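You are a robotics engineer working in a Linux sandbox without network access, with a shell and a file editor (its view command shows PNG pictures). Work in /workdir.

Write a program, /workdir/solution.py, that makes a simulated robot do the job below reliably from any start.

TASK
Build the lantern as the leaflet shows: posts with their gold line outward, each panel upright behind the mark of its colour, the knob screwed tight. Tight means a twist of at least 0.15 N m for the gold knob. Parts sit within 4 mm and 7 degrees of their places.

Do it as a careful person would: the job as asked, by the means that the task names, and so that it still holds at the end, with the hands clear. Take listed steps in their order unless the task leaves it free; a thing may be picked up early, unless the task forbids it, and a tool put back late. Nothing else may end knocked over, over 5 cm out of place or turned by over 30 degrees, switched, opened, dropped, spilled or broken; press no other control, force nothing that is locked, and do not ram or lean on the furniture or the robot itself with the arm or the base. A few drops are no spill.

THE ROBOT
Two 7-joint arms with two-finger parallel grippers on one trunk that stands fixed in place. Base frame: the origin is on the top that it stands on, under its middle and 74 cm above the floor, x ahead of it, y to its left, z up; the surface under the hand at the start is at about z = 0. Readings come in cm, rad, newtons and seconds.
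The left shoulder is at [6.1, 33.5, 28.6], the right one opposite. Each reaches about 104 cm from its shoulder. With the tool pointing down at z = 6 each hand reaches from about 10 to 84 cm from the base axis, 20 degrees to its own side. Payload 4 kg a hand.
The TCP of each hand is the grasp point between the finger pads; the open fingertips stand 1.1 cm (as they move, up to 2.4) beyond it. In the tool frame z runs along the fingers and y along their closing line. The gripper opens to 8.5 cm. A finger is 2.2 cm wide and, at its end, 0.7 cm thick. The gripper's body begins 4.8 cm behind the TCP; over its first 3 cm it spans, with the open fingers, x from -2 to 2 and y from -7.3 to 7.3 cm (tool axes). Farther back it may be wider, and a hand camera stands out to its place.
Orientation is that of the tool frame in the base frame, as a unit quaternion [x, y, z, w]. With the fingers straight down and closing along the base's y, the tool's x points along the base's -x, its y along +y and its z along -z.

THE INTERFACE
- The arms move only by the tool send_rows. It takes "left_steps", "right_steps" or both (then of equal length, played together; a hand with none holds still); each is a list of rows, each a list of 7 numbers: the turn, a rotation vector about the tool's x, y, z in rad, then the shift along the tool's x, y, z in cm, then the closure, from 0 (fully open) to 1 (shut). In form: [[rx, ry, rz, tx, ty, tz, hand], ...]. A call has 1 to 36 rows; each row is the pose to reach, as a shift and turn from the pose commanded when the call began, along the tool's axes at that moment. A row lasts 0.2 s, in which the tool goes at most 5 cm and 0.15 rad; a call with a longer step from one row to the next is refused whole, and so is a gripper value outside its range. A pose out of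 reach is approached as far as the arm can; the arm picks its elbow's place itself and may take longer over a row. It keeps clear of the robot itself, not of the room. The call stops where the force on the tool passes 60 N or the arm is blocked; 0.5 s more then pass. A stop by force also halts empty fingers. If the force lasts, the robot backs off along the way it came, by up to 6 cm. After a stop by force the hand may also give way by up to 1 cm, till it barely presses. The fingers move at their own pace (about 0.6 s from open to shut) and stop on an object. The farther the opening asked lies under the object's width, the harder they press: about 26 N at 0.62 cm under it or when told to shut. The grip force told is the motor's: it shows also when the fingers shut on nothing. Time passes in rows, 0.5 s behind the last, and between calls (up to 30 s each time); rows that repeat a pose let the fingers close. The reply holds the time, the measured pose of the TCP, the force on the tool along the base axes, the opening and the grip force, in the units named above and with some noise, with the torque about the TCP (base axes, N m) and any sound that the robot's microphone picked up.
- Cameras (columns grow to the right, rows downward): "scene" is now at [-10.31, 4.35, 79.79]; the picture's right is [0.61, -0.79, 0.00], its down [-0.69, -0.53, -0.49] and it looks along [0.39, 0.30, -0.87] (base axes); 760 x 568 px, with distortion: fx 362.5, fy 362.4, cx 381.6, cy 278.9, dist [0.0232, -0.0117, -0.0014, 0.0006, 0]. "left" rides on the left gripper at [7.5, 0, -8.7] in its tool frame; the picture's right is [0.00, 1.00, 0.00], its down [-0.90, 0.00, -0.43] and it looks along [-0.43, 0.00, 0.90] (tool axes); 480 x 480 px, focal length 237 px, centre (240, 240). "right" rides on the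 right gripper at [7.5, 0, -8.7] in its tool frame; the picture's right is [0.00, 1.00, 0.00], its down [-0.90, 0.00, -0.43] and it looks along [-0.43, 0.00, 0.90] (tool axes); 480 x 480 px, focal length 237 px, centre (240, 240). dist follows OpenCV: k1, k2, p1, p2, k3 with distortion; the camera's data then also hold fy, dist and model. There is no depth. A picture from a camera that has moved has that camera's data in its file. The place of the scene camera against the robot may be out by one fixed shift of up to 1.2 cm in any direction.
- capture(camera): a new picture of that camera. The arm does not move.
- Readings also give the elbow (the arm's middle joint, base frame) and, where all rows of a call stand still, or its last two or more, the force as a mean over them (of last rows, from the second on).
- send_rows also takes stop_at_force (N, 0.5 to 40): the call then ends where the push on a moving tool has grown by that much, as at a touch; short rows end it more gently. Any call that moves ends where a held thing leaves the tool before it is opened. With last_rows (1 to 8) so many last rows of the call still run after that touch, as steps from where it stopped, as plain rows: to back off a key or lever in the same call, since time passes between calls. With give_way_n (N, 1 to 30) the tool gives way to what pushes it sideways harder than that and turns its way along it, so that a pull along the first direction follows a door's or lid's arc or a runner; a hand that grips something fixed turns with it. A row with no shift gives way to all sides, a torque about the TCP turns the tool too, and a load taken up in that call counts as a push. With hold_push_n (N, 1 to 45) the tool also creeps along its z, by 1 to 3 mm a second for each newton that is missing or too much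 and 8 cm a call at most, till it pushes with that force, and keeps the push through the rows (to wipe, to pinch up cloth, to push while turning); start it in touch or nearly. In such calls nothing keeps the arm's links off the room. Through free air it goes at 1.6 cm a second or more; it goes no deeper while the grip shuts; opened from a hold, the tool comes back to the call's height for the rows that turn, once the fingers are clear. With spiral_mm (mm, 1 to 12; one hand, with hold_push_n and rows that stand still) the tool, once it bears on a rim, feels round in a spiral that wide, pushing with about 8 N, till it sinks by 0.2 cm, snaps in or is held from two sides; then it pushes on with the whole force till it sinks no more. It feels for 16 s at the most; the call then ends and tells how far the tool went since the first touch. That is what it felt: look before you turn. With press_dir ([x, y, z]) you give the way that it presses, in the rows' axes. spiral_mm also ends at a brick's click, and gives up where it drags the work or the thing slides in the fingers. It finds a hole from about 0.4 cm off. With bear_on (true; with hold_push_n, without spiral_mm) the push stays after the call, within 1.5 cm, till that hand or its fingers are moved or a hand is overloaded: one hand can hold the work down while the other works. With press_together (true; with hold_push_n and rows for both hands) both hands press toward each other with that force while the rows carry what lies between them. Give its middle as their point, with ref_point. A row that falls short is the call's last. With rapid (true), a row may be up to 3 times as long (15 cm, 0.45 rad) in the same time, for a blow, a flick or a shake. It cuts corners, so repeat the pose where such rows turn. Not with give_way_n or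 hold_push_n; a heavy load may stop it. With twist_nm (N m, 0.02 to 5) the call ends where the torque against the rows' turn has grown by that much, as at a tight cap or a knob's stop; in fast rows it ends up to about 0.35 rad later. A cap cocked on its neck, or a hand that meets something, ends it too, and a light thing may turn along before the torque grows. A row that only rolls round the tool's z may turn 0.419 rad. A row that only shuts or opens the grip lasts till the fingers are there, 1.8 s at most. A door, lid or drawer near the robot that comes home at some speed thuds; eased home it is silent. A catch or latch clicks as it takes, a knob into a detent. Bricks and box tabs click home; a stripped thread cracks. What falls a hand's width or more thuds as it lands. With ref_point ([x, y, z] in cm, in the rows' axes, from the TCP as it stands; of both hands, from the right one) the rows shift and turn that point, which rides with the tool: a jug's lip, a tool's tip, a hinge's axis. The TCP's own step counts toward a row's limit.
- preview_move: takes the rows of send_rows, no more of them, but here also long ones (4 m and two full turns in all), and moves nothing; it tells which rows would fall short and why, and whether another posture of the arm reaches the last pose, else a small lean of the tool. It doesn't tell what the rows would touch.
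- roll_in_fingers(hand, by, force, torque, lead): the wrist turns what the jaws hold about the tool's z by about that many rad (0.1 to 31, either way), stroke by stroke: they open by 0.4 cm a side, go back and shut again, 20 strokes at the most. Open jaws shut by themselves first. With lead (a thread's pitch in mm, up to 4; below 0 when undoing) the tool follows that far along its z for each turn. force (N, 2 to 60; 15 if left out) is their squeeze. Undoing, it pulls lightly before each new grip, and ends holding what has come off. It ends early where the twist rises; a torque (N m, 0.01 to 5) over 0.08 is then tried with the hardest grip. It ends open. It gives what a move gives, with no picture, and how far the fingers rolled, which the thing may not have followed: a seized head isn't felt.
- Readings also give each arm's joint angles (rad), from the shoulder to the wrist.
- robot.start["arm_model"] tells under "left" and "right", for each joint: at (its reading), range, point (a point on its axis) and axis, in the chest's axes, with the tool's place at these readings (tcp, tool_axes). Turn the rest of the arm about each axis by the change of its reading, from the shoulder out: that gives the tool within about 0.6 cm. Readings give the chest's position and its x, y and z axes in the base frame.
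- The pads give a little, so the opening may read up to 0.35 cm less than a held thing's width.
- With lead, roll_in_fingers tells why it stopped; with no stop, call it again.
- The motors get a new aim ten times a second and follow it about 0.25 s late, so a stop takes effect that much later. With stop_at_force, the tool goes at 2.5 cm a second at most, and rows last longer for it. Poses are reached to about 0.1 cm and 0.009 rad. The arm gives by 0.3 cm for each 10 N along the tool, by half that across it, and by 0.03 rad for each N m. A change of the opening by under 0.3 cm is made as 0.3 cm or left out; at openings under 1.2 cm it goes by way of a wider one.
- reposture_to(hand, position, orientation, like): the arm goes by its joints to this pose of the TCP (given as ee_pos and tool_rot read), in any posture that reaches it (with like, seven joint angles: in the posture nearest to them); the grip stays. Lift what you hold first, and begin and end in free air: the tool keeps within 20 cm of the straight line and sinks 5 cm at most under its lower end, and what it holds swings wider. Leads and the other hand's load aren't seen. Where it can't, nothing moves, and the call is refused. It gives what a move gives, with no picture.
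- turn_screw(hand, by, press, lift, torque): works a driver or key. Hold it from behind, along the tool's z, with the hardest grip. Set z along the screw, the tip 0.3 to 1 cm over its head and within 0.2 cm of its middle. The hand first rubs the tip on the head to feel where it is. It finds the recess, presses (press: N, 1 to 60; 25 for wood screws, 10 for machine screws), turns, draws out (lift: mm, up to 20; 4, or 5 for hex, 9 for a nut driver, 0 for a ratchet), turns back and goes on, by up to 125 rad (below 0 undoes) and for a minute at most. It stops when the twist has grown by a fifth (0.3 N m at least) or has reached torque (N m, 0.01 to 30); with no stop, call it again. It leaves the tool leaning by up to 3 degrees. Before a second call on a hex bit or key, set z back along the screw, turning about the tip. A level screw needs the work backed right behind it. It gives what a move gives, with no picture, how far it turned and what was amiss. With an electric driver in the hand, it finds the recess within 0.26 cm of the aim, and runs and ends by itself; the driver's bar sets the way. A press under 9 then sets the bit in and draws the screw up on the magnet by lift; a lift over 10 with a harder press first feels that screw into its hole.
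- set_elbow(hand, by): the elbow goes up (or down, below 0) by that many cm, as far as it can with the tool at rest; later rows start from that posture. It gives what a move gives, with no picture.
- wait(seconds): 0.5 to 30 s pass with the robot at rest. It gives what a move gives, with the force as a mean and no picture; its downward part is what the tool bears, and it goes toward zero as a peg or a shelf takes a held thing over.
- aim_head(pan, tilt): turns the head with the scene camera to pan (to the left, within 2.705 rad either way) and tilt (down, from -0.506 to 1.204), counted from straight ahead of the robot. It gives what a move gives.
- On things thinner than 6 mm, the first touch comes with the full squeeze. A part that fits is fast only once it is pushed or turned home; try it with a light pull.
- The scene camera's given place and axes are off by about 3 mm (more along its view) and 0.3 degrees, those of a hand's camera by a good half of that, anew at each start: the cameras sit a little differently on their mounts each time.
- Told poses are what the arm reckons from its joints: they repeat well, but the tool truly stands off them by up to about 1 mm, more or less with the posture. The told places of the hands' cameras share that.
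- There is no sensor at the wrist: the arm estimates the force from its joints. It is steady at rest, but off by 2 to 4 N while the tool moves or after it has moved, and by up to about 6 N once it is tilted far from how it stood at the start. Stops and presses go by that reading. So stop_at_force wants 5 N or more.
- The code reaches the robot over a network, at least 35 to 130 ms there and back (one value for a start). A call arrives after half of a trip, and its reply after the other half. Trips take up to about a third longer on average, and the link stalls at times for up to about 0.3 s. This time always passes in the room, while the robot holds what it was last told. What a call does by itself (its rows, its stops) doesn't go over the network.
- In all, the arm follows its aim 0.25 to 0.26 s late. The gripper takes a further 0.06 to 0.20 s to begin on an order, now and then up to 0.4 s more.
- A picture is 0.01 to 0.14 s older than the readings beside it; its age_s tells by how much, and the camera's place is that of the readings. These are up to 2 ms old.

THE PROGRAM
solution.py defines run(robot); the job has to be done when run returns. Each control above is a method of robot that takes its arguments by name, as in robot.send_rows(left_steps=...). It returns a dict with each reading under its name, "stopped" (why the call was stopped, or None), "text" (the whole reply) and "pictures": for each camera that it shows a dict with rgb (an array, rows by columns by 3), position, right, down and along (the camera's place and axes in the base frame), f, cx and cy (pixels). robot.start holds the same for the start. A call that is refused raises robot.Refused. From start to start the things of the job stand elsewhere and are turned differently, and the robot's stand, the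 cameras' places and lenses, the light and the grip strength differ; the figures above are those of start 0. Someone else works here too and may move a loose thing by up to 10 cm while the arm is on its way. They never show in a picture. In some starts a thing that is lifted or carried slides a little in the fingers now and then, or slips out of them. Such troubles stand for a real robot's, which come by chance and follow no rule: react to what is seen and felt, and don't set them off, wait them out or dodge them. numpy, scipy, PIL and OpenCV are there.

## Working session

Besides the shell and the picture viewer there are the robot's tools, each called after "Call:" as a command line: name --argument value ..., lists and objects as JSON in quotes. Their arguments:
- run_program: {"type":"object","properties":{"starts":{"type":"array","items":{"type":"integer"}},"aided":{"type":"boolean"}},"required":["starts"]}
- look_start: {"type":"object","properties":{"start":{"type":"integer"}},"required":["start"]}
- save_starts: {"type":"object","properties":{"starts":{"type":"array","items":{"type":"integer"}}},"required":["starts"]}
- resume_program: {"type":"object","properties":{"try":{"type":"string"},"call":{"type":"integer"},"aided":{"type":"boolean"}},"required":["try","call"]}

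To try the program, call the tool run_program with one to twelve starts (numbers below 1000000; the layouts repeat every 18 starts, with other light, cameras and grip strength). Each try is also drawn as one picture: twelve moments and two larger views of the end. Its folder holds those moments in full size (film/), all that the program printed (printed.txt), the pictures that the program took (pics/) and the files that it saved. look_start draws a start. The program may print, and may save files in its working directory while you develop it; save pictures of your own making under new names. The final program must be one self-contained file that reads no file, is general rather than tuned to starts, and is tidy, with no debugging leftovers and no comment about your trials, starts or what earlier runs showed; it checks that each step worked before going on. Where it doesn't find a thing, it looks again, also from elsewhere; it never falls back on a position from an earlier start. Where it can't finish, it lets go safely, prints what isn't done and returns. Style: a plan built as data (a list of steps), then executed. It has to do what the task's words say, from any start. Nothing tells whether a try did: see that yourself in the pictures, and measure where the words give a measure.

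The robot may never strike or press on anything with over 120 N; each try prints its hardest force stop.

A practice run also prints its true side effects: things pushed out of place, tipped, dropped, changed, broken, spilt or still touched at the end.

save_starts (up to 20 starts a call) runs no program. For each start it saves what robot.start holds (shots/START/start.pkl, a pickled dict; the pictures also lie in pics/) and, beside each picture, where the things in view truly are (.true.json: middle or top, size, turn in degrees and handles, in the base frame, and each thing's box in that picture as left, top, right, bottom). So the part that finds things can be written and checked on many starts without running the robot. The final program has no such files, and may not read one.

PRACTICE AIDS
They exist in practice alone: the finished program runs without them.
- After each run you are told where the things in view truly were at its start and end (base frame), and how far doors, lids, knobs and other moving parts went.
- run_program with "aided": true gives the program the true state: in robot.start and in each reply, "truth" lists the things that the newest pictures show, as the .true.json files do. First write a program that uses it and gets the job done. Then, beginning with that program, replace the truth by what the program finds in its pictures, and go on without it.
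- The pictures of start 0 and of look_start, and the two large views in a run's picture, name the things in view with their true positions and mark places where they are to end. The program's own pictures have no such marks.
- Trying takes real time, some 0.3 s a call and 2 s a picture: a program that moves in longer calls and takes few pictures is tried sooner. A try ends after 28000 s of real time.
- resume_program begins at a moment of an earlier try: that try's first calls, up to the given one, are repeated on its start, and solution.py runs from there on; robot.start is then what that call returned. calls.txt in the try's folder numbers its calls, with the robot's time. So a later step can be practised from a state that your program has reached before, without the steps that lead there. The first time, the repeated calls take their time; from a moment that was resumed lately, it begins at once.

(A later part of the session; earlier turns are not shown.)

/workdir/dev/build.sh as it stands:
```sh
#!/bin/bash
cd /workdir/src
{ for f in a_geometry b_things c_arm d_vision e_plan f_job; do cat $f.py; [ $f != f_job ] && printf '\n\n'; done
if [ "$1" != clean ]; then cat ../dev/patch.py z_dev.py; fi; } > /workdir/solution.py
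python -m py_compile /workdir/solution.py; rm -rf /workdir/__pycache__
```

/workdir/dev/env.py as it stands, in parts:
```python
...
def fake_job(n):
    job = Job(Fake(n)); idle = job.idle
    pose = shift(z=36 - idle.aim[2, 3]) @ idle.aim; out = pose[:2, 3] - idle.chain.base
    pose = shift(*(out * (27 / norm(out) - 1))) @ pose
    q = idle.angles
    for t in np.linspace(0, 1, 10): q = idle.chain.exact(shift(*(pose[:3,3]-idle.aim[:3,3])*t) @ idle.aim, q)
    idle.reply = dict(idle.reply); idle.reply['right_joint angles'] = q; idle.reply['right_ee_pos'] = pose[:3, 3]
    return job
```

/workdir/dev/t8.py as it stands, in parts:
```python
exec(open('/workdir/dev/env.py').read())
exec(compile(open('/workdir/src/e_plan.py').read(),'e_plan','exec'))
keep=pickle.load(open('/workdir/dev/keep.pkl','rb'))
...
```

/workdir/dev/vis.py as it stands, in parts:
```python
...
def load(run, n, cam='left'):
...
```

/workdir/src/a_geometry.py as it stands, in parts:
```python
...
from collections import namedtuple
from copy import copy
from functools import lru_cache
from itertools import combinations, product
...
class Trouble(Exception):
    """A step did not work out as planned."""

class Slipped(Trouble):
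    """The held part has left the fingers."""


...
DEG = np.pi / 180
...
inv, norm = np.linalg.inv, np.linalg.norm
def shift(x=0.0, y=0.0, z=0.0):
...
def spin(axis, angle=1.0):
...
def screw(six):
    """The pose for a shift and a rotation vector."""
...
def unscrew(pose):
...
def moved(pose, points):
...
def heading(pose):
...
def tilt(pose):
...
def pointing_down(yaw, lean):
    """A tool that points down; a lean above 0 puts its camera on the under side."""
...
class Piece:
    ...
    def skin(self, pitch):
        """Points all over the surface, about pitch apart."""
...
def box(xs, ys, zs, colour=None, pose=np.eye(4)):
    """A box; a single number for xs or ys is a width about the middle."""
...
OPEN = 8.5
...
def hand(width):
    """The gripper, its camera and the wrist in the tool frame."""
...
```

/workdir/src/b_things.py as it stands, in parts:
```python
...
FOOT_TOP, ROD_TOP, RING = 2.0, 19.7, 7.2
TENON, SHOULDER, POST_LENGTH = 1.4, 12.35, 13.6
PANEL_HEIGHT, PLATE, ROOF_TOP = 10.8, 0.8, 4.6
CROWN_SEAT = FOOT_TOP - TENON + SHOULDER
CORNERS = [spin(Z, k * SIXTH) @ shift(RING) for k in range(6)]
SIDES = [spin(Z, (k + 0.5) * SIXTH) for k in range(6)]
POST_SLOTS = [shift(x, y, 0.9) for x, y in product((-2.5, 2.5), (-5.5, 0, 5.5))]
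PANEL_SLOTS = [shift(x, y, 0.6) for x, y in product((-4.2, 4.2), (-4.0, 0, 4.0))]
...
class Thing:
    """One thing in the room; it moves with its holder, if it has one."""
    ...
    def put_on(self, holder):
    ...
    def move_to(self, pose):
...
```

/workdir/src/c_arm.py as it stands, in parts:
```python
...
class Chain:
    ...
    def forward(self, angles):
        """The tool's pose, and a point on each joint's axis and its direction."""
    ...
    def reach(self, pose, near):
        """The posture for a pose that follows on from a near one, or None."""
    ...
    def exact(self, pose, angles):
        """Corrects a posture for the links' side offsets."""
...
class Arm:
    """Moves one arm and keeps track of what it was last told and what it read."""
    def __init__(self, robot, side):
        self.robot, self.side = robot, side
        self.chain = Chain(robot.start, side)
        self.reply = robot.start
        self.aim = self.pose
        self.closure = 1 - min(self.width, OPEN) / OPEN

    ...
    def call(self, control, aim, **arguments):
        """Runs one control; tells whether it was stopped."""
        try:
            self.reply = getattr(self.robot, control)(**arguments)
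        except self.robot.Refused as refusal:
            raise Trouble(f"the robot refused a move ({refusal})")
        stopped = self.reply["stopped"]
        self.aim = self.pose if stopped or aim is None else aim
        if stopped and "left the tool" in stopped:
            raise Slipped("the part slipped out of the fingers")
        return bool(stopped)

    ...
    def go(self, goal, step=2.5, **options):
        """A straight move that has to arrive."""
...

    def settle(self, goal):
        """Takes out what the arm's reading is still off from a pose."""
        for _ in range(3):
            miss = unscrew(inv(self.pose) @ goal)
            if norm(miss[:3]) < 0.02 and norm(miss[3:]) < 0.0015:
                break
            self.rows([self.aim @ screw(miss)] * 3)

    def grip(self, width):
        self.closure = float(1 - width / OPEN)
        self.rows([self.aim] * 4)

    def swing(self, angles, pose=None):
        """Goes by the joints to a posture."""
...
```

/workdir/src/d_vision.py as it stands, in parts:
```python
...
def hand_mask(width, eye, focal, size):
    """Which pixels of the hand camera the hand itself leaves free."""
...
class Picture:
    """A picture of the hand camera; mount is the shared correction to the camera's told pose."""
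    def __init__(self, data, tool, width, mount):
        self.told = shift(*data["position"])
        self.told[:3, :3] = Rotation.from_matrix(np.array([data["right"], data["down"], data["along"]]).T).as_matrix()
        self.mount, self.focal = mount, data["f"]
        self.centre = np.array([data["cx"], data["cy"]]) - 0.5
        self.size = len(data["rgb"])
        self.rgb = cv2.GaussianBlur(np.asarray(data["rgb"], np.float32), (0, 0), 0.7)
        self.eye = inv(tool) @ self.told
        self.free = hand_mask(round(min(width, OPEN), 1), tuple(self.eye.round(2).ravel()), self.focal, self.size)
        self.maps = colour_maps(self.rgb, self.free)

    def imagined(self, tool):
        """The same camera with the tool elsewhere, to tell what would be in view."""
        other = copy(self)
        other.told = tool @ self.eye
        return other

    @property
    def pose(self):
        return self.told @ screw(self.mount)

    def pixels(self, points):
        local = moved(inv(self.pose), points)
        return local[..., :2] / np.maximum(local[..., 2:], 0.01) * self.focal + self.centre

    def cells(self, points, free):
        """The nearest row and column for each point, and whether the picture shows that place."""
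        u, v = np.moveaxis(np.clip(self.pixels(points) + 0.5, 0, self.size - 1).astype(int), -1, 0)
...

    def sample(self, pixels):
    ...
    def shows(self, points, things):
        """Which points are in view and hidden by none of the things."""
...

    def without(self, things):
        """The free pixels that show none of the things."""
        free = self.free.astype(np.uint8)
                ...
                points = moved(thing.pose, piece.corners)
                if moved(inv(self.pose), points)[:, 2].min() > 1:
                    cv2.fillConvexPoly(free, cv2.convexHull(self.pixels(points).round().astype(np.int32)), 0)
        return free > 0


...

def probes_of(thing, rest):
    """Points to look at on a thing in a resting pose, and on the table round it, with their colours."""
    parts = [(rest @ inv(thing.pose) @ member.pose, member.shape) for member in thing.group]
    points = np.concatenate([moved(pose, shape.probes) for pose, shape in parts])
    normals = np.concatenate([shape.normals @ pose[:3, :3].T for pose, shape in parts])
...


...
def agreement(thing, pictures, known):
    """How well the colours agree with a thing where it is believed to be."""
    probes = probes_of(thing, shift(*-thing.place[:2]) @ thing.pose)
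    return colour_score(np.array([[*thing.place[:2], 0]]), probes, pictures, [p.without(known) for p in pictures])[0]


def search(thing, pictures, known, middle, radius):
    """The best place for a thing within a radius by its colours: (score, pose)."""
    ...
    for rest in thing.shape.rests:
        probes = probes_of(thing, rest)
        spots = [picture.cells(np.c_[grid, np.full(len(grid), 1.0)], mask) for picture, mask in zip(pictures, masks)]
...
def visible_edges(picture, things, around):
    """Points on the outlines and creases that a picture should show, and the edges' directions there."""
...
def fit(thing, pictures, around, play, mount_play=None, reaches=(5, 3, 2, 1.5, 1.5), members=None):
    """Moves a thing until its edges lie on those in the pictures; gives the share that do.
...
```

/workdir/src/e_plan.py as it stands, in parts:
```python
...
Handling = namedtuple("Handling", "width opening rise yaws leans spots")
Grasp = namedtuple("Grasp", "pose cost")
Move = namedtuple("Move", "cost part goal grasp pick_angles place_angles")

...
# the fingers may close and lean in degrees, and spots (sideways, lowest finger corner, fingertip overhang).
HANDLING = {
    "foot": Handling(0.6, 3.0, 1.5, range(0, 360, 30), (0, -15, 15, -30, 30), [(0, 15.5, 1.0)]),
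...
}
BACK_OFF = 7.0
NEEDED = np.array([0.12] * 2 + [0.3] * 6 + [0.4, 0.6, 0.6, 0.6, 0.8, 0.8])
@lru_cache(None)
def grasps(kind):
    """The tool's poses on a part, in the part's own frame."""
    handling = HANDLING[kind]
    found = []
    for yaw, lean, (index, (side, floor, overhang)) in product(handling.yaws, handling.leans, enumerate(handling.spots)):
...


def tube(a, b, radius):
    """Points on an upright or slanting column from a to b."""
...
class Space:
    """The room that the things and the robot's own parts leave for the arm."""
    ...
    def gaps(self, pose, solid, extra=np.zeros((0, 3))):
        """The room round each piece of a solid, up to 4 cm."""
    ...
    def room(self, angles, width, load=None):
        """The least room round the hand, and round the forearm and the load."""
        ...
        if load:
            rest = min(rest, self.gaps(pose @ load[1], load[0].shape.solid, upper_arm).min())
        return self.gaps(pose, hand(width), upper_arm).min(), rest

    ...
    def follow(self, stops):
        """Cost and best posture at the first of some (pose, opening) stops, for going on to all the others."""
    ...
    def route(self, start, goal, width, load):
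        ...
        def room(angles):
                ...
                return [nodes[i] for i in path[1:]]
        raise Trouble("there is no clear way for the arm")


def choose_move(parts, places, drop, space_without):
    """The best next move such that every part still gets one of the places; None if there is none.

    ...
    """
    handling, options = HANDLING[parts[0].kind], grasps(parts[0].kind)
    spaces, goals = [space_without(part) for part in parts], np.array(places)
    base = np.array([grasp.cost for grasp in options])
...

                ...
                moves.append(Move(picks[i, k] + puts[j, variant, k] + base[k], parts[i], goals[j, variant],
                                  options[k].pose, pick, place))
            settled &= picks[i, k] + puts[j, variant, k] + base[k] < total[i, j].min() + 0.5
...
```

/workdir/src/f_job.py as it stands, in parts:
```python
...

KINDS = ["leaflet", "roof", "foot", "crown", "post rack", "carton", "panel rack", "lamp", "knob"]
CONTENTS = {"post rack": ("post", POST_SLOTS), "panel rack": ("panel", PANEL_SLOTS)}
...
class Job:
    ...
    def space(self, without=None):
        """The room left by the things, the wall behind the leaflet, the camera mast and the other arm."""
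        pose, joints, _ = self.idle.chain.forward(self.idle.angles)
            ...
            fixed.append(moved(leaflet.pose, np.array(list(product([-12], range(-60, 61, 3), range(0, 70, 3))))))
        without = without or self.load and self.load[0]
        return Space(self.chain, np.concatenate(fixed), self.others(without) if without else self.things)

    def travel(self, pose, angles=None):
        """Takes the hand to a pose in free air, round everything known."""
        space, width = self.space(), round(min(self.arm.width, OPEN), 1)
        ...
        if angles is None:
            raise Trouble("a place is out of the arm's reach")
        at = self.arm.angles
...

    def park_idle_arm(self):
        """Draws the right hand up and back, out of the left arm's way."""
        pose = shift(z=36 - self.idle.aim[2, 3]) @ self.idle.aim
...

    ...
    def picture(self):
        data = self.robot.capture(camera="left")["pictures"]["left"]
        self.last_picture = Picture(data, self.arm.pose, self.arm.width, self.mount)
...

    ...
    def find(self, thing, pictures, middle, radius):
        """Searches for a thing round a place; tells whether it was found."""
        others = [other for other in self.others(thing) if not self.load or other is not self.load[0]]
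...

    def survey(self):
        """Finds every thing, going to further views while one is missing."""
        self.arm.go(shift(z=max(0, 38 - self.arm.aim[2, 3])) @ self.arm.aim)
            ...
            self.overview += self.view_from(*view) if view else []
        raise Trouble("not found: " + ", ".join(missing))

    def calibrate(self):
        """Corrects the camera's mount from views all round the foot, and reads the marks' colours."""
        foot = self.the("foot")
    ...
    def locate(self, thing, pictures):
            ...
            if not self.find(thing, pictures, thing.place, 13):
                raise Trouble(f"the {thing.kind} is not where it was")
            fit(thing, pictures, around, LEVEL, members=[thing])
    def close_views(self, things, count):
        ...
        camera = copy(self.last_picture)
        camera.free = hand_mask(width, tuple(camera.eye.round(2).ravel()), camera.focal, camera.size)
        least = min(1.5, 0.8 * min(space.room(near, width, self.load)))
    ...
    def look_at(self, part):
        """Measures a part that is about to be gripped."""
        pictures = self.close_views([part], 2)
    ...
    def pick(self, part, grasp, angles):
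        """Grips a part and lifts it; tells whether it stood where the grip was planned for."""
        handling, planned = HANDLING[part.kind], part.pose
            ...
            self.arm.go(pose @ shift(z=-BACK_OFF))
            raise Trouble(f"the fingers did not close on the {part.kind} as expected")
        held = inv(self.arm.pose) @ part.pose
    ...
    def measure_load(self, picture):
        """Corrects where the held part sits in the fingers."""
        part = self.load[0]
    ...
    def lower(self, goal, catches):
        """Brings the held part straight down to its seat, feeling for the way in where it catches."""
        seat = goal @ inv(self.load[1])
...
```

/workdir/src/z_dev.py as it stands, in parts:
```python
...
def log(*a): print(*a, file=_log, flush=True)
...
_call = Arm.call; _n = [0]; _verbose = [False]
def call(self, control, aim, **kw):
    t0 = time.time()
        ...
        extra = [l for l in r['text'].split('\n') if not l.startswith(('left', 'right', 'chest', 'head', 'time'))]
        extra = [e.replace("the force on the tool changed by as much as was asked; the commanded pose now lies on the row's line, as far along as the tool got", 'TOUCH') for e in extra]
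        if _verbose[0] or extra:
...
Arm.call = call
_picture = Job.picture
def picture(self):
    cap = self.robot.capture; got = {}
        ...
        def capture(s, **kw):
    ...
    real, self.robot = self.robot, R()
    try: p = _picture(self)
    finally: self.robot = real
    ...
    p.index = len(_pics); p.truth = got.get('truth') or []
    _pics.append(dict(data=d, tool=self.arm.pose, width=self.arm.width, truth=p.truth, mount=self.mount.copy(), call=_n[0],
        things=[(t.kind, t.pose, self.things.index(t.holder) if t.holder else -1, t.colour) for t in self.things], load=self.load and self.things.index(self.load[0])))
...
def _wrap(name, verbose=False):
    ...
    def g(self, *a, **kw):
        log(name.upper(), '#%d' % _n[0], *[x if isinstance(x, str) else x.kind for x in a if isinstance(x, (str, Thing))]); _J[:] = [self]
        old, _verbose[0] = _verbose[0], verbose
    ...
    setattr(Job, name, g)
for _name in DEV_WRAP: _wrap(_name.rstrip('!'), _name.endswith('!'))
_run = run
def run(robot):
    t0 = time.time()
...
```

View /workdir/dev/o.png

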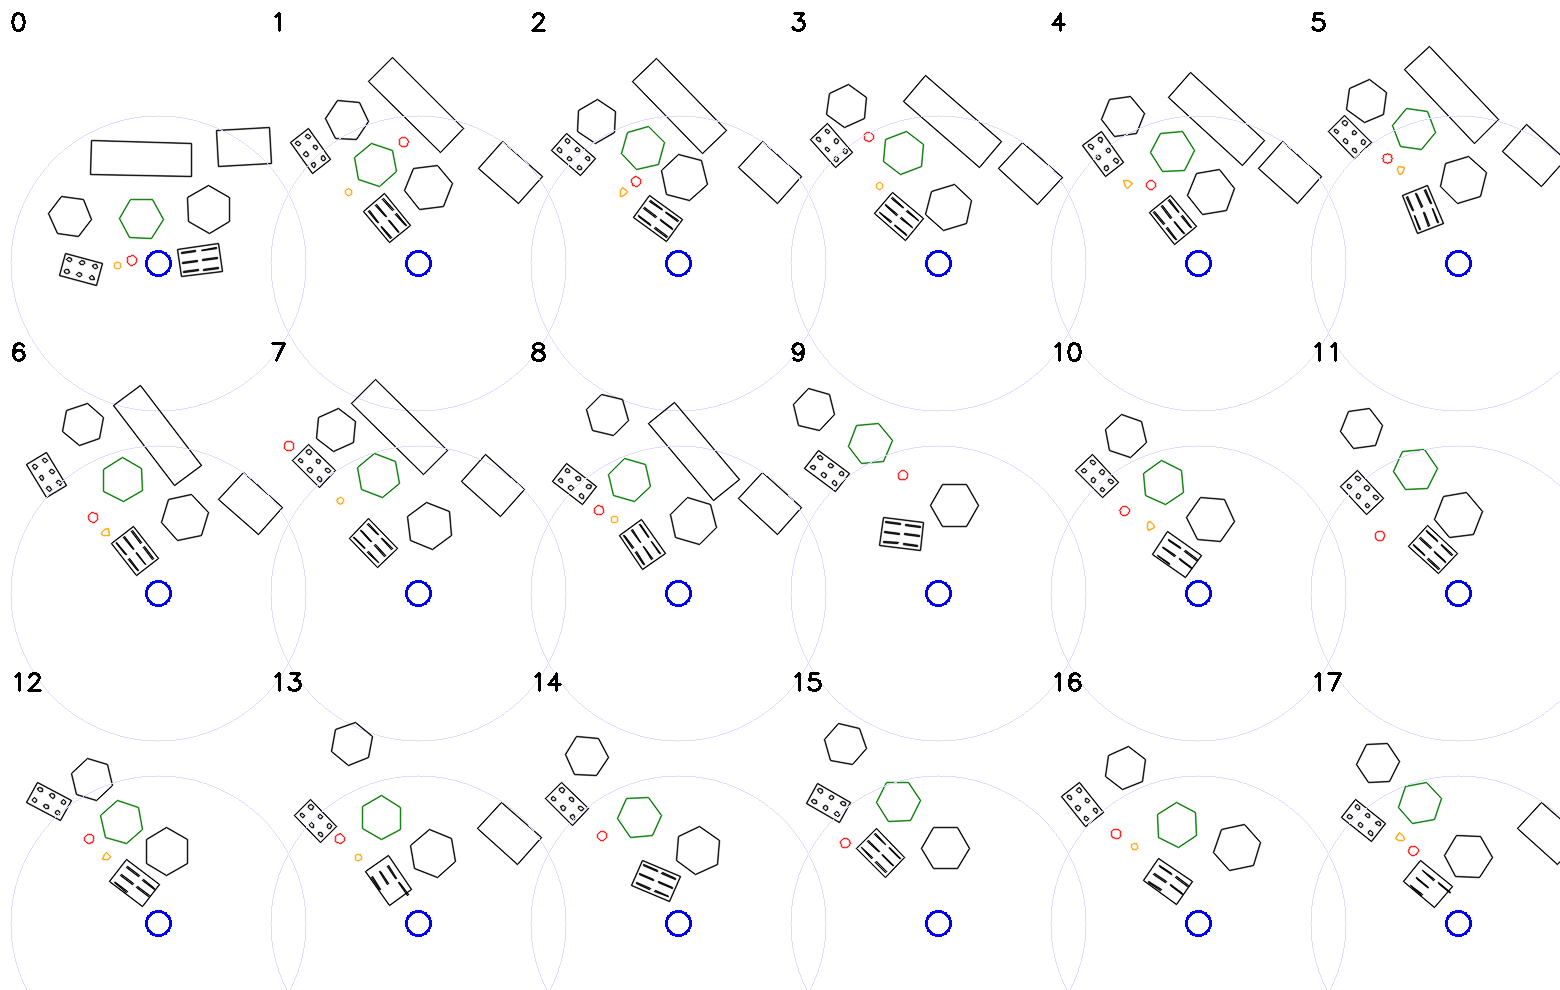

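```bash
cd /workdir; cat > src/f_room.py <<'EOF'
# ---------------------------------------------------------------- moving about and looking

KINDS = ["leaflet", "roof", "foot", "crown", "post rack", "carton", "panel rack", "lamp", "knob"]
BYSTANDERS = ["leaflet", "carton"]
CONTENTS = {"post rack": ("post", POST_SLOTS), "panel rack": ("panel", PANEL_SLOTS)}

# Views from high up: bearing from the arm's base in degrees, distance, lean in degrees.
FIRST_VIEWS = [(100, 30, 0), (65, 30, 0), (55, 36, 30), (25, 36, 30), (20, 30, 0), (-25, 30, 0), (-70, 24, 0)]
FURTHER_VIEWS = [(bearing, distance, 20) for distance in (66, 50) for bearing in (55, 40, 25, 70, 10, 90, -15)]
ON_TABLE = (0.5, 0.5, 0, 0, 0, 0.05)


class Observer:
    """Knows where the things are, and takes the hand and its camera round among them."""

    def __init__(self, robot):
        self.robot = robot
        self.arm, self.idle = Arm(robot, "left"), Arm(robot, "right")
        self.chain = self.arm.chain
        self.mount = np.zeros(6)
        self.things, self.overview = [], []
        self.load = None

    def all(self, kind):
        return [thing for thing in self.things if thing.kind == kind]

    def the(self, kind):
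        return self.all(kind)[0]

    def standing(self, but=()):
        """The things that are not in the hand."""
        return [thing for thing in self.things if thing not in but and not (self.load and thing in self.load.part.group)]

    def space(self, without=None):
        """The room left by the things, the wall behind the leaflet, the camera mast and the other arm."""
        pose, joints, _ = self.idle.chain.forward(self.idle.angles)
        fixed = [tube(self.chain.shoulder * (1, 1, 0), self.chain.shoulder + 4 * Z, 5.2),
                 tube((0, 0, 13), (-16, 0, 75), 4.5), box((-11, 9), 8, (0, 15)).skin(2),
                 tube(pose[:3, 3], joints[5], 10)]
        for leaflet in self.all("leaflet"):
            fixed.append(moved(leaflet.pose, np.array(list(product([-12], range(-60, 61, 3), range(0, 70, 3))))))
        return Space(self.chain, np.concatenate(fixed), self.standing(without.group if without else ()))

    def travel(self, pose, angles=None):
        """Takes the hand to a pose in free air, round everything known."""
        space = self.space()
        angles = space.follow([(pose, self.arm.opening)])[1] if angles is None else angles
        if angles is None:
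            raise NoWay("a place is out of the arm's reach")
        at = self.arm.angles
        route = space.route(at, self.chain.exact(pose, angles), self.arm.opening, self.load)
        for stop in route:
            for between in np.linspace(at, stop, int(abs(stop - at)[:6].max()) + 2)[1:-1]:
                self.arm.swing(between)
            self.arm.swing(stop, pose if stop is route[-1] else None)
            at = stop

    def picture(self, of_load=False):
        """A picture from here; a held part is masked out unless it is what is looked at."""
        picture = Picture(self.robot.capture(camera="left")["pictures"]["left"], self.arm.pose, self.arm.opening, self.mount)
        if self.load:
            self.load.part.move_to(self.arm.pose @ self.load.pose)
            if not of_load:
                picture.free = picture.without([self.load.part], margin=4)
        return picture

    def view(self, poses):
        """A picture from the first of some poses that the arm can get to, as a list of one or none."""
        for pose in poses:
            with suppress(NoWay):
                self.travel(pose)
                return [self.picture()]
        return []

    def high_view(self, bearing, distance, lean):
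        place = shift(*self.chain.base, 42 if distance < 45 else 34) @ spin(Z, bearing * DEG) @ shift(distance)
        return self.view([place @ pointing_down(0, lean * DEG) @ spin(Z, 0.5)])

    def side_view(self, place, side, height, offset=0):
        """A picture of a place from above, with the camera toward one side of it."""
        out = place[:2] - self.chain.base
        ahead = np.r_[out / norm(out), 0]
        return self.view(shift(*(place[:2] + out * (np.clip(norm(out), *span) / norm(out) - 1)), height + up)
                         @ spin(np.cross(ahead, Z), lean * DEG) @ spin(Z, side + turn) @ shift(offset) @ pointing_down(np.pi, 0)
                         for span, lean in (((24, 64), 0), ((32, 72), 20), ((40, 55), 0))
                         for up in (0, 6) for turn in (0, 0.45, -0.45))

    def close_views(self, things, count=2):
        """Pictures from the best places near the hand for seeing some things."""
        space, start, near, here = self.space(), self.arm.aim, self.arm.angles, self.picture()
        least = min(1.5, 0.8 * min(space.room(near, self.arm.opening, self.load)))

        def worth(way):
            seen = visible_edges(here.imagined(shift(*way) @ start), things, self.standing())[0]
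            return len(seen) * np.exp(-norm(way) / 15)

        def free(way):
            for part in (0.25, 0.5, 0.75, 1):
                pose = shift(*way * part) @ start
                angles = self.chain.reach(pose, near)
                if angles is None or min(space.room(self.chain.exact(pose, angles), self.arm.opening, self.load)) < least:
                    return False
            return True

        ways = []
        for way in sorted(np.array(list(product((0, 6, -6, 15, -15), (0, 6, -6, 15, -15), (0, 5)))), key=worth, reverse=True):
            if len(ways) < count and all(norm(way - other) > 5.5 for other in ways) and (not way.any() or free(way)):
                ways.append(way)
        pictures = [here]
        for way in filter(np.any, ways):
            self.arm.go(shift(*way) @ start)
            pictures.append(self.picture())
            self.arm.go(start)
        return pictures

    def find(self, thing, pictures, middle, radius):
        """Searches for a thing round a place; tells whether it was found."""
        others = self.standing(thing.group)
        score, pose = search(thing, pictures, others, middle, radius)
        if score > 0.5:
            thing.move_to(pose)
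            fit(thing, pictures, others + thing.group, (1, 1, 0, 0, 0, 0.1), members=[thing],
                reaches=(10, 8, 6, 4, 2) if thing.kind in BYSTANDERS else (5, 3, 2, 1.5))
        return score > 0.5

    def locate(self, thing, pictures):
        """Fits a thing that stands on the table to pictures, searching round about if it isn't where it was."""
        firm = [member for member in thing.group if member.kind != "panel" and (member is thing or thing.kind == "foot")]
        before = thing.pose
        share = fit(thing, pictures, self.standing(), ON_TABLE, members=firm)
        if share > 0.45 and agreement(thing, pictures, self.standing([thing])) > 0.2:
            return
        thing.move_to(before)
        if not self.find(thing, pictures, thing.place, 13):
            raise Trouble(f"the {thing.kind} is not where it was")
        fit(thing, pictures, self.standing(), ON_TABLE, members=firm)

    def colour_at(self, points, pictures, around):
        """The logarithms of red, green and blue at those points that the pictures show."""
        shown = [(picture, points[picture.shows(points, around)]) for picture in pictures]
        colours = [picture.sample(picture.pixels(some[:, None]))[:, 0] for picture, some in shown if len(some)]
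        if not colours:
            raise Trouble("a colour can't be seen")
        return np.log(np.concatenate(colours) + 4)

    def red_or_cream(self, patches, pictures):
        """Sorts six patches of points into three red and three cream ones."""
        reds = np.array([np.median(self.colour_at(patch, pictures, self.standing()) @ (1, -1, 0)) for patch in patches])
        if np.diff(np.sort(reds)).argmax() != 2:
            raise Trouble("red and cream can't be told apart")
        return ["red" if red > np.median(reds) else "cream" for red in reds]

    # ---- steps

    def park_idle_arm(self):
        """Draws the right hand up and back, out of the left arm's way."""
        pose = shift(z=36 - self.idle.aim[2, 3]) @ self.idle.aim
        self.idle.go(pose)
        out = pose[:2, 3] - self.idle.chain.base
        self.idle.go(shift(*(out * (27 / norm(out) - 1))) @ pose)

    def survey(self):
        """Finds every thing, going to further views while one is missing."""
        self.arm.go(shift(z=max(0, 38 - self.arm.aim[2, 3])) @ self.arm.aim)
        self.arm.grip(OPEN)
        self.things = []
        self.overview = [picture for view in FIRST_VIEWS for picture in self.high_view(*view)]
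        for view in [*FURTHER_VIEWS, None]:
            for kind in KINDS:
                if not self.all(kind):
                    thing = Thing(kind, np.eye(4))
                    content, slots = CONTENTS.get(kind, (None, []))
                    for slot in slots:
                        Thing(content, slot, thing)
                    if self.find(thing, self.overview, self.chain.base + (35, 10), 68):
                        self.things += thing.group
            missing = [kind for kind in KINDS if kind not in BYSTANDERS and not self.all(kind)]
            if not missing:
                return
            self.overview += self.high_view(*view) if view else []
        raise Trouble("not found: " + ", ".join(missing))

    def read_foot(self):
        """Corrects the camera's mount from views all round the foot, and reads the marks' colours."""
        foot = self.the("foot")
        out = foot.place[:2] - self.chain.base
        pictures = [picture for side, height in ((2.4, 27), (0.8, 27), (-0.8, 27), (-2.4, 27), (-2.4, 36), (0.8, 36))
                    for picture in self.side_view(foot.place, np.arctan2(out[1], out[0]) + side, height)]
        if len(pictures) < 3:
            raise Trouble("the foot can't be seen from enough sides")
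        self.locate(foot, pictures)
        fit(foot, pictures, self.things, ON_TABLE, (0.2, 0.2, 0.2, 0.004, 0.004, 0.004))
        mark = np.array([(7.24, y, FOOT_TOP) for y in (-1, 0, 1)])
        self.marks = self.red_or_cream([moved(foot.pose @ side, mark) for side in SIDES], pictures)

    def both_sides(self, rack, across):
        """Measures a rack in pictures from two opposite sides."""
        pictures = [picture for side in (across, across + np.pi)
                    for picture in self.side_view(rack.place, heading(rack.pose) + side, 24, offset=4)]
        self.locate(rack, pictures)
        return pictures

    def read_posts(self):
        """Finds the side of each post that bears the gold line."""
        rack = self.the("post rack")
        pictures = self.both_sides(rack, 0)
        for post in rack.load:
            if self.gold_line(post, post.pose @ spin(Z, np.pi), pictures) > self.gold_line(post, post.pose, pictures):
                post.move_to(post.pose @ spin(Z, np.pi))

    def gold_line(self, post, pose, pictures):
        """How clearly a gold line runs down the +x side of a post if it has this pose."""
        strips = moved(pose, np.array([[(0.6, y, z) for y in np.linspace(-0.3, 0.3, 9)] for z in np.arange(5, 12, 0.5)]))
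        gold = []
        for picture in pictures:
            shown = picture.shows(strips[:, 4], self.standing([post]))
            if moved(inv(pose), picture.pose[:3, 3])[0] > 2 and shown.any():
                gold += list((np.log(picture.sample(picture.pixels(strips[shown])) + 4) @ (0, 1, -1)).max(1))
        return np.median(gold) if gold else 0.35

    def read_panels(self):
        """Tells the red panels from the cream ones."""
        rack = self.the("panel rack")
        pictures = self.both_sides(rack, np.pi / 2)
        faces = np.array(list(product((-2.2, -1.8, 1.8, 2.2), (-0.3, 0.3), range(3, 10))))
        colours = self.red_or_cream([moved(panel.pose, faces) for panel in rack.load], pictures + self.overview)
        for panel, colour in zip(rack.load, colours):
            panel.colour = colour
EOF
cat > src/g_build.py <<'EOF'
# ---------------------------------------------------------------- handling the parts

Load = namedtuple("Load", "part pose")
Fitting = namedtuple("Fitting", "kind colour seats catches drop")

POKES = [(0, 0)] + [(r * np.cos(a), r * np.sin(a)) for r, n in ((0.1, 4), (0.2, 8), (0.32, 10))
                    for a in np.arange(n) * 2 * np.pi / n]


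def turns(pose, count):
    return [pose @ spin(Z, k * 2 * np.pi / count) for k in range(count)]


class Builder(Observer):
    """Takes the parts to their places."""

    def look_at(self, part):
        """Measures a part that is about to be gripped."""
        pictures = self.close_views([part])
        self.locate(part.holder or part, pictures)
        if part.kind == "post":
            fit(part, pictures, self.things, (0.2, 0.2, 0, 0, 0, 0.02), reaches=(3, 2, 1.5))
        if part.kind == "panel":
            slot = part.pose
            fit(part, pictures, self.things, (0.2, 0.05, 0, 0.04, 0, 0.005), reaches=(6, 4, 2, 1.5))
            part.move_to(slot @ shift((inv(slot) @ part.pose)[0, 3]))

    def pick(self, move):
        """Grips a part and lifts it; tells whether it stood where the grip was planned for."""
        part, handling, planned = move.part, move.handling, move.part.pose
        ready = planned @ move.grasp @ shift(z=-BACK_OFF)
        self.travel(ready, self.chain.reach(ready, move.pick_angles))
        self.arm.grip(handling.opening)
        self.look_at(part)
        if part.shape.repeat == 0 and tilt(part.pose) < 0.1:
            part.move_to(shift(*part.place) @ spin(Z, heading(planned)))
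        change = unscrew(inv(planned) @ part.pose)
        if norm(change[:3]) > 0.8 or norm(change[3:]) > 0.1:
            return False
        self.arm.go(part.pose @ move.grasp, step=1.0, stop_at_force=15)
        self.arm.grip(0)
        if abs(self.arm.width - handling.width) > 0.3:
            self.arm.grip(handling.opening)
            raise Trouble(f"the fingers did not close on the {part.kind} as expected")
        free_along_pads = unscrew(inv(self.arm.pose) @ part.pose @ move.grasp) * (1, 0, 1, 0, 1, 0)
        self.load = Load(part, screw(free_along_pads) @ inv(move.grasp))
        part.put_on(None)
        self.arm.go(shift(z=min(2.5, handling.rise / 2)) @ self.arm.aim, step=0.7)
        self.arm.go(shift(z=handling.rise) @ part.pose @ move.grasp)
        return True

    def measure_load(self):
        """Corrects where the held part sits in the fingers."""
        part, picture = self.load.part, self.picture(of_load=True)
        fit(part, [picture], [part], (0.05, 0.05, 0.3, 0.002, 0.002, 0.01), reaches=(8, 5, 3, 2, 1.5))
        self.load = Load(part, inv(self.arm.pose) @ part.pose)

    def lower(self, goal, catches):
        """Brings the held part straight down to its seat, feeling for the way in where it catches."""
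        height = deepest = max(catches, default=0) + 0.7
        middle, poke = np.zeros(2), 0
        stages = [stage for catch in catches for stage in ((catch + 0.5, 0.5), (catch - 0.5, 0.15))] + [(0.5, 0.5), (-0.3, 0.15)]
        while poke < len(POKES):
            line = shift(*(middle + POKES[poke])) @ goal @ inv(self.load.pose)
            self.arm.go(shift(z=height) @ line)
            any(self.arm.line(shift(z=level) @ line, step=step, stop_at_force=7) for level, step in stages if level < height - 0.05)
            reached = (self.arm.pose @ self.load.pose)[2, 3] - goal[2, 3]
            if reached < 0.35:
                return
            self.arm.go(shift(z=reached + 0.5) @ line)
            self.measure_load()
            height = (self.arm.pose @ self.load.pose)[2, 3] - goal[2, 3]
            if reached < deepest - 0.3:
                middle, poke, deepest = middle + POKES[poke], 0, reached
            poke += 1
        raise Trouble(f"the {self.load.part.kind} does not go into its place")

    def let_go(self, move, goal, holder=None):
        self.arm.grip(move.handling.opening)
        self.load = None
        move.part.move_to(goal)
        move.part.put_on(holder)
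        self.arm.go(self.arm.aim @ shift(z=-BACK_OFF), step=1.5)

    def carry(self, move, drop):
        above = shift(z=drop) @ move.goal @ move.grasp
        self.travel(above, self.chain.reach(above, move.place_angles))

    def bare_spots(self, part, span):
        """Places on the bare table for a part, the roomiest and nearest first."""
        radius = norm(part.shape.solid.corners[:, :2], axis=1).max()
        grid = np.array([xy for xy in product(range(-70, 71, 2), repeat=2) if span[0] <= np.hypot(*xy) <= span[1]]) + self.chain.base
        rooms = cKDTree(self.space(part).points[:, :2]).query(grid)[0] - radius
        disc = np.concatenate([tube((0, 0, 0), (0, 0, 0), r)[:12] for r in (radius / 2, radius + 2.5)])
        points = disc + np.c_[grid, np.zeros(len(grid))][:, None]
        bare = norm(points[..., :2] - part.place[:2], axis=-1) < radius + 2.5
        for picture in self.overview:
            v, u, seen = picture.cells(points, picture.free)
            bare |= seen & (picture.maps[v, u, 0] > 0.5)
        costs = norm(grid - part.place[:2], axis=1) / 8 - np.minimum(rooms, 12)
        spots = []
        for i in np.argsort(costs):
            if rooms[i] > 1 and bare[i].all() and all(norm(grid[i] - spot) > 6 for spot in spots):
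                spots.append(grid[i])
        return spots

    def set_aside(self, part, handling, span=(32, 55)):
        """Stands a part upright on a bare place within easy reach."""
        for _ in range(3):
            count = 1 if part.kind == "foot" else 12
            options = (choose_move([part], [turns(shift(*spot) @ spin(Z, heading(part.pose)), count)], handling, 3, self.space)
                       for spot in self.bare_spots(part, span)[:6])
            move = next((moves[0] for moves in options if moves), None)
            if not move:
                raise NoWay(f"no grip takes the {part.kind} off its place")
            if self.pick(move):
                self.carry(move, 3)
                self.measure_load()
                self.lower(move.goal, [])
                self.let_go(move, move.goal)
                self.locate(part, self.close_views([part]))
                return
        raise Trouble(f"the {part.kind} keeps moving")

    def fetch(self, fitting):
        """Takes up the next loose part of a kind and brings it over its seat; gives the move and the seat."""
        foot = self.the("foot")
        parts = [part for part in self.all(fitting.kind) if part.holder is not foot and part.colour == fitting.colour]
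        taken = [inv(foot.pose) @ part.pose for part in foot.load if part.kind == fitting.kind]
        seats = [poses for poses, mark in zip(fitting.seats, self.marks)
                 if fitting.colour in (None, mark) and all(norm((poses[0] - pose)[:3, 3]) > 2 for pose in taken)]
        for _ in range(5):
            places = [[foot.pose @ pose for pose in poses] for poses in seats]
            moves = choose_move(parts, places, HANDLING[fitting.kind], fitting.drop, self.space)
            if not moves:
                self.set_aside(parts[0], REGRIPS[fitting.kind])
            elif self.pick(moves[0]):
                self.carry(moves[0], fitting.drop)
                seat = inv(foot.pose) @ moves[0].goal
                self.locate(foot, self.close_views([foot]))
                self.measure_load()
                return moves[0], seat
        raise Trouble(f"the {fitting.kind} can't be taken up")

    def check_seated(self, part):
        pictures = self.close_views([part])
        self.locate(part.holder, pictures)
        seat = part.pose
        share = fit(part, pictures, self.things, (0.1, 0.1, 0.3, 0.02, 0.02, 0.03))
        miss = unscrew(inv(seat) @ part.pose)
        if share < 0.3 or norm(miss[:3]) > 0.4 or norm(miss[3:]) > 7 * DEG:
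            part.put_on(None)
            raise Trouble(f"the {part.kind} does not sit in its place")
        part.move_to(seat)

    # ---- steps

    def position_foot(self):
        """Moves the foot by its rod if it stands too near the arm or too far from it to build on."""
        foot = self.the("foot")
        if not 25 < norm(foot.place[:2] - self.chain.base) < 62:
            self.set_aside(foot, REGRIPS["foot"], (27, 60))

    def assemble(self, fitting):
        """Puts the next loose part of a kind in its seat."""
        move, seat = self.fetch(fitting)
        foot = self.the("foot")
        self.lower(foot.pose @ seat, fitting.catches)
        self.let_go(move, foot.pose @ seat, foot)
        self.check_seated(move.part)


# ---------------------------------------------------------------- the plan

# Seats are in the foot's frame; catches are the heights above the seat where a part begins to enter.
LAMP = Fitting("lamp", None, [turns(shift(z=FOOT_TOP), 18)], [ROD_TOP - FOOT_TOP], 20)
POST = Fitting("post", None, [[corner @ shift(z=FOOT_TOP - TENON)] for corner in CORNERS], [TENON], 5)
RED_PANEL = Fitting("panel", "red", [turns(side @ shift(6.235, 0, FOOT_TOP) @ spin(Z, np.pi / 2), 2) for side in SIDES],
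                    [12.2, CROWN_SEAT - FOOT_TOP], 14)
CREAM_PANEL = RED_PANEL._replace(colour="cream")
CROWN = Fitting("crown", None, [turns(shift(z=CROWN_SEAT), 6)], [ROD_TOP - CROWN_SEAT, 1.25], 9.5)
ROOF = Fitting("roof", None, [turns(shift(z=CROWN_SEAT + PLATE), 6)], [3.5], 8.5)
KNOB = Fitting("knob", None, [turns(shift(z=ROD_TOP), 12)], [], 3)

Step = namedtuple("Step", "name action arguments", defaults=[()])
PLAN = [
    Step("park the right arm", Builder.park_idle_arm),
    Step("find the parts", Builder.survey),
    Step("read the foot's marks", Builder.read_foot),
    Step("read the posts' gold lines", Builder.read_posts),
    Step("read the panels' colours", Builder.read_panels),
    Step("have the foot within easy reach", Builder.position_foot),
    Step("put the lamp over the rod", Builder.assemble, [LAMP]),
    *(Step(f"set post {n}", Builder.assemble, [POST]) for n in range(1, 7)),
    *(Step(f"slide in red panel {n}", Builder.assemble, [RED_PANEL]) for n in range(1, 4)),
    *(Step(f"slide in cream panel {n}", Builder.assemble, [CREAM_PANEL]) for n in range(1, 4)),
    Step("put on the crown", Builder.assemble, [CROWN]),
    Step("put on the roof", Builder.assemble, [ROOF]),
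]


def run(robot):
    builder = Builder(robot)
    for step in PLAN:
        step.action(builder, *step.arguments)
EOF
rm src/f_job.py
python - <<'EOF'
p='src/a_geometry.py'; s=open(p).read()
s=s.replace("from copy import copy\n","from contextlib import suppress\nfrom copy import copy\n")
s=s.replace('''class Slipped(Trouble):''','''class NoWay(Trouble):
    """The arm can't get somewhere; nothing has moved."""


class Slipped(Trouble):''')
open(p,'w').write(s)
p='src/c_arm.py'; s=open(p).read()
i=s.index("    def settle("); j=s.index("    def grip(")
s=s[:i]+s[j:]
s=s.replace('''    def call(self, control''','''    @property
    def opening(self):
        """The width to the nearest mm, for the hand's shape."""
        return round(min(self.width, OPEN), 1)

    def call(self, control''')
s=s.replace("1 - min(self.width, OPEN) / OPEN","1 - self.opening / OPEN")
s=s.replace('raise Trouble(f"the robot refused','raise NoWay(f"the robot refused')
open(p,'w').write(s)
p='src/d_vision.py'; s=open(p).read()
s=s.replace("hand_mask(round(min(width, OPEN), 1),","hand_mask(width,")
s=s.replace("def without(self, things):","def without(self, things, margin=0):")
s=s.replace('''                if moved(inv(self.pose), points)[:, 2].min() > 1:
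                    cv2.fillConvexPoly(free, cv2.convexHull(self.pixels(points).round().astype(np.int32)), 0)
        return free > 0''','''                points = points[moved(inv(self.pose), points)[:, 2] > 1]
                if len(points) > 2:
                    cv2.fillConvexPoly(free, cv2.convexHull(self.pixels(points).round().astype(np.int32)), 0)
        return cv2.erode(free, np.ones((2 * margin + 1,) * 2)) > 0''')
s=s.replace('''def probes_of(thing, rest):''','''def probes_of(thing, rest, members):''').replace("for member in thing.group]\n    points","for member in members]\n    points")
s=s.replace("probes_of(thing, shift(*-thing.place[:2]) @ thing.pose)","probes_of(thing, shift(*-thing.place[:2]) @ thing.pose, [thing])")
s=s.replace("probes = probes_of(thing, rest)","probes = probes_of(thing, rest, thing.group)")
open(p,'w').write(s)
p='src/e_plan.py'; s=open(p).read()
s=s.replace('"cost part goal grasp pick_angles place_angles"','"cost part goal handling grasp pick_angles place_angles"')
i=s.index("HANDLING = {"); j=s.index("BACK_OFF =")
s=s[:i]+'''LEANS = (0, 10, -10, 18, -18, 25, -25, 32, -32, 40, -40)
HANDLING = {
    "lamp": Handling(3.85, 5.8, 5.0, range(0, 360, 20), (0, 20, -20, 36, 40, -56, -62), ((0, 0.35, 1.0),)),
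    "post": Handling(1.55, 3.0, 15.5, (90, 270), LEANS, ((-0.16, 9.7, 1.0), (-0.16, 10.4, 1.0))),
    "panel": Handling(0.4, 2.0, 12.5, (0, 180), LEANS, ((0, 8.5, 1.0), (0.6, 8.8, 1.0), (-0.6, 8.8, 1.0))),
    "crown": Handling(3.45, 5.5, 4.0, range(0, 360, 60), (0, 12, -12, 24, -24, -36, -46, -55, -62), ((0, 1.05, 0.8),)),
    "roof": Handling(2.9, 5.0, 4.0, range(0, 360, 30), (0, 12, -12, -24, -36), ((0, 3.42, 0.7),)),
    "knob": Handling(2.75, 4.6, 5.0, range(0, 360, 30), (0,), ((0, 0.3, 0.45),)),
}
# Grips that serve only to stand a part somewhere else.
REGRIPS = {
    **HANDLING,
    "foot": Handling(0.6, 3.0, 2.0, range(0, 360, 30), (0, -15, 15, -30, 30), ((0, 15.5, 1.0),)),
    "lamp": Handling(3.85, 5.2, 3.0, range(0, 360, 10), (*LEANS, -48, -56, -62), ((0, 1.3, 1.0),)),
    "knob": Handling(2.75, 4.6, 4.0, range(0, 360, 30), (20, -20, 45, -45), ((0, 0.22, 0.45),)),
}
'''+s[j:]
s=s.replace('''def grasps(kind):
    """The tool's poses on a part, in the part's own frame."""
    handling = HANDLING[kind]
''','''def grasps(handling):
    """The tool's poses on a part, in the part's own frame."""
''')
s=s.replace("self.gaps(pose @ load[1], load[0].shape.solid","self.gaps(pose @ load.pose, load.part.shape.solid")
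s=s.replace('raise Trouble("there is no clear','raise NoWay("there is no clear')
s=s.replace("def choose_move(parts, places, drop, space_without)","def choose_move(parts, places, handling, drop, space_without)")
s=s.replace("    handling, options = HANDLING[parts[0].kind], grasps(parts[0].kind)\n","    options = grasps(handling)\n")
s=s.replace("options[k].pose, pick, place))","handling, options[k].pose, pick, place))")
open(p,'w').write(s)
p='src/z_dev.py'; s=open(p).read()
s=s.replace("_picture = Job.picture\ndef picture(self):","Job = Builder\n_picture = Job.picture\ndef picture(self, *a, **k):").replace("_picture(self)","_picture(self, *a, **k)").replace("self.load[0]","self.load.part")
s=s.replace("width=self.arm.width","width=self.arm.opening")
s=s.replace("if isinstance(x, (str, Thing))])","if isinstance(x, (str, Thing, Fitting))])")
s=s.replace("_run = run\n","PLAN = [s._replace(action=getattr(Job, s.action.__name__)) for s in PLAN]\n_run = run\n")
s=s.replace("for _name in DEV_WRAP","""_gl = Job.gold_line
def gold_line(self, *a):
    r = _gl(self, *a); print('%.2f' % r, end=' ', file=_log); return r
Job.gold_line = gold_line
for _name in DEV_WRAP""")
s=s.replace('''extra = [e.replace("the force on the tool changed by as much as was asked; the commanded pose now lies on the row's line, as far along as the tool got", 'TOUCH') for e in extra]''','''extra = ['TOUCH' if 'changed by as much' in e else e for e in extra]''')
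open(p,'w').write(s)
EOF
sed -i 's/f_job/f_room g_build/; s/\[ $f != f_room g_build \]/[ $f != g_build ]/' dev/build.sh; sed -i 's/\[ $f != f_job \]/[ $f != g_build ]/' dev/build.sh; cat dev/build.sh
sed -i "s/'f_job'/'f_room','g_build'/; s/Job(Fake/Builder(Fake/" dev/env.py
cat > dev/patch.py <<'EOF'

DEV_WRAP = ['survey', 'read_foot', 'read_posts', 'read_panels', 'set_aside', 'assemble', 'lower', 'check_seated']
_run0 = run
def run(robot):
    _run0(robot)
    job = _J[0]
    move, seat = job.fetch(KNOB); _verbose[0] = True
    seat = job.the('foot').pose @ seat @ inv(job.load.pose)
    job.arm.go(shift(z=0.7) @ seat)
    log('SEAT', seat[:3, 3])
    job.arm.line(shift(z=-1.5) @ seat, step=0.1, stop_at_force=7)
    job.picture()
    for i in range(3):
        job.arm.call('roll_in_fingers', None, hand='left', by=6.28, force=15, lead=1.0)
        p = job.picture(); log([t for t in p.truth if 'knob' in t['name']])
EOF
dev/build.sh
```

```text
#!/bin/bash
cd /workdir/src
{ for f in a_geometry b_things c_arm d_vision e_plan f_room g_build; do cat $f.py; [ $f != g_build ] && printf '\n\n'; done
if [ "$1" != clean ]; then cat ../dev/patch.py z_dev.py; fi; } > /workdir/solution.py
python -m py_compile /workdir/solution.py; rm -rf /workdir/__pycache__
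```

Call:
run_program --starts '[3]' --aided true

```text
start 3: the program ran to its end; ended at 1066 s after 646 calls; force stops 0; side effects: lantern roof is still touched; picture: runs/014_start3/film.png
truly, at the start (base frame, cm): lantern foot middle [52.1, 47.7, 9.9], turned 53.0 degrees; lantern lamp middle [58.9, 62.2, 2.4], turned 121.0 degrees; lantern post middle [57.7, 83.1, 7.6], turned 132.0 degrees; red lantern panel middle [25.3, 55.4, 6.0], turned -130.0 degrees; lantern post middle [53.6, 79.4, 7.6], turned 132.0 degrees; cream lantern panel middle [19.9, 48.9, 6.0], turned -130.0 degrees; lantern post middle [49.5, 75.7, 7.6], turned 132.0 degrees; red lantern panel middle [28.4, 52.8, 6.0], turned -130.0 degrees; lantern post middle [61.0, 79.4, 7.6], turned 132.0 degrees; cream lantern panel middle [23.0, 46.4, 6.0], turned -130.0 degrees; lantern post middle [57.0, 75.7, 7.6], turned 132.0 degrees; red lantern panel middle [31.4, 50.2, 6.0], turned -130.0 degrees; lantern post middle [52.9, 72.0, 7.6], turned 132.0 degrees; cream lantern panel middle [26.0, 43.8, 6.0], turned -130.0 degrees; lantern crown middle [71.6, 71.4, 1.4], turned -126.0 degrees; lantern roof middle [29.4, 28.9, 2.3], turned -133.0 degrees
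truly, at the end (base frame, cm): lantern foot middle [52.0, 47.7, 9.9], turned 52.0 degrees; lantern post middle [49.4, 54.3, 7.5], turned 112.0 degrees; lantern post middle [45.0, 48.7, 7.5], turned 172.0 degrees; lantern post middle [54.7, 41.1, 7.4], turned -68.0 degrees; cream lantern panel middle [51.2, 41.5, 7.4], turned -8.0 degrees; red lantern panel middle [46.2, 45.4, 7.5], turned 112.0 degrees; lantern post middle [47.6, 42.2, 7.5], turned -128.0 degrees; cream lantern panel middle [47.2, 51.6, 7.5], turned 52.0 degrees; lantern crown middle [52.1, 47.7, 14.4], turned -128.0 degrees; lantern roof middle [52.2, 47.6, 17.2], turned -68.0 degrees; gold knob middle [38.4, 57.9, 1.7], turned -137.0 degrees; lantern leaflet middle [69.3, 26.4, 13.3], turned -132.0 degrees; panel holder middle [25.8, 49.5, 1.1], turned -130.0 degrees; lantern carton middle [43.7, -4.8, 6.0], turned -132.0 degrees
ne 1253, in assemble
    self.lower(foot.pose @ seat, fitting.catches)
    ~~~~~~~~~~^^^^^^^^^^^^^^^^^^^^^^^^^^^^^^^^^^^
  File "solution.py", line 1374, in g
    try: return f(self, *a, **kw)
                ~^^^^^^^^^^^^^^^^
  File "solution.py", line 1161, in lower
    raise Trouble(f"the {self.load.part.kind} does not go into its place")
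<run_path>.Trouble: the roof does not go into its place
```

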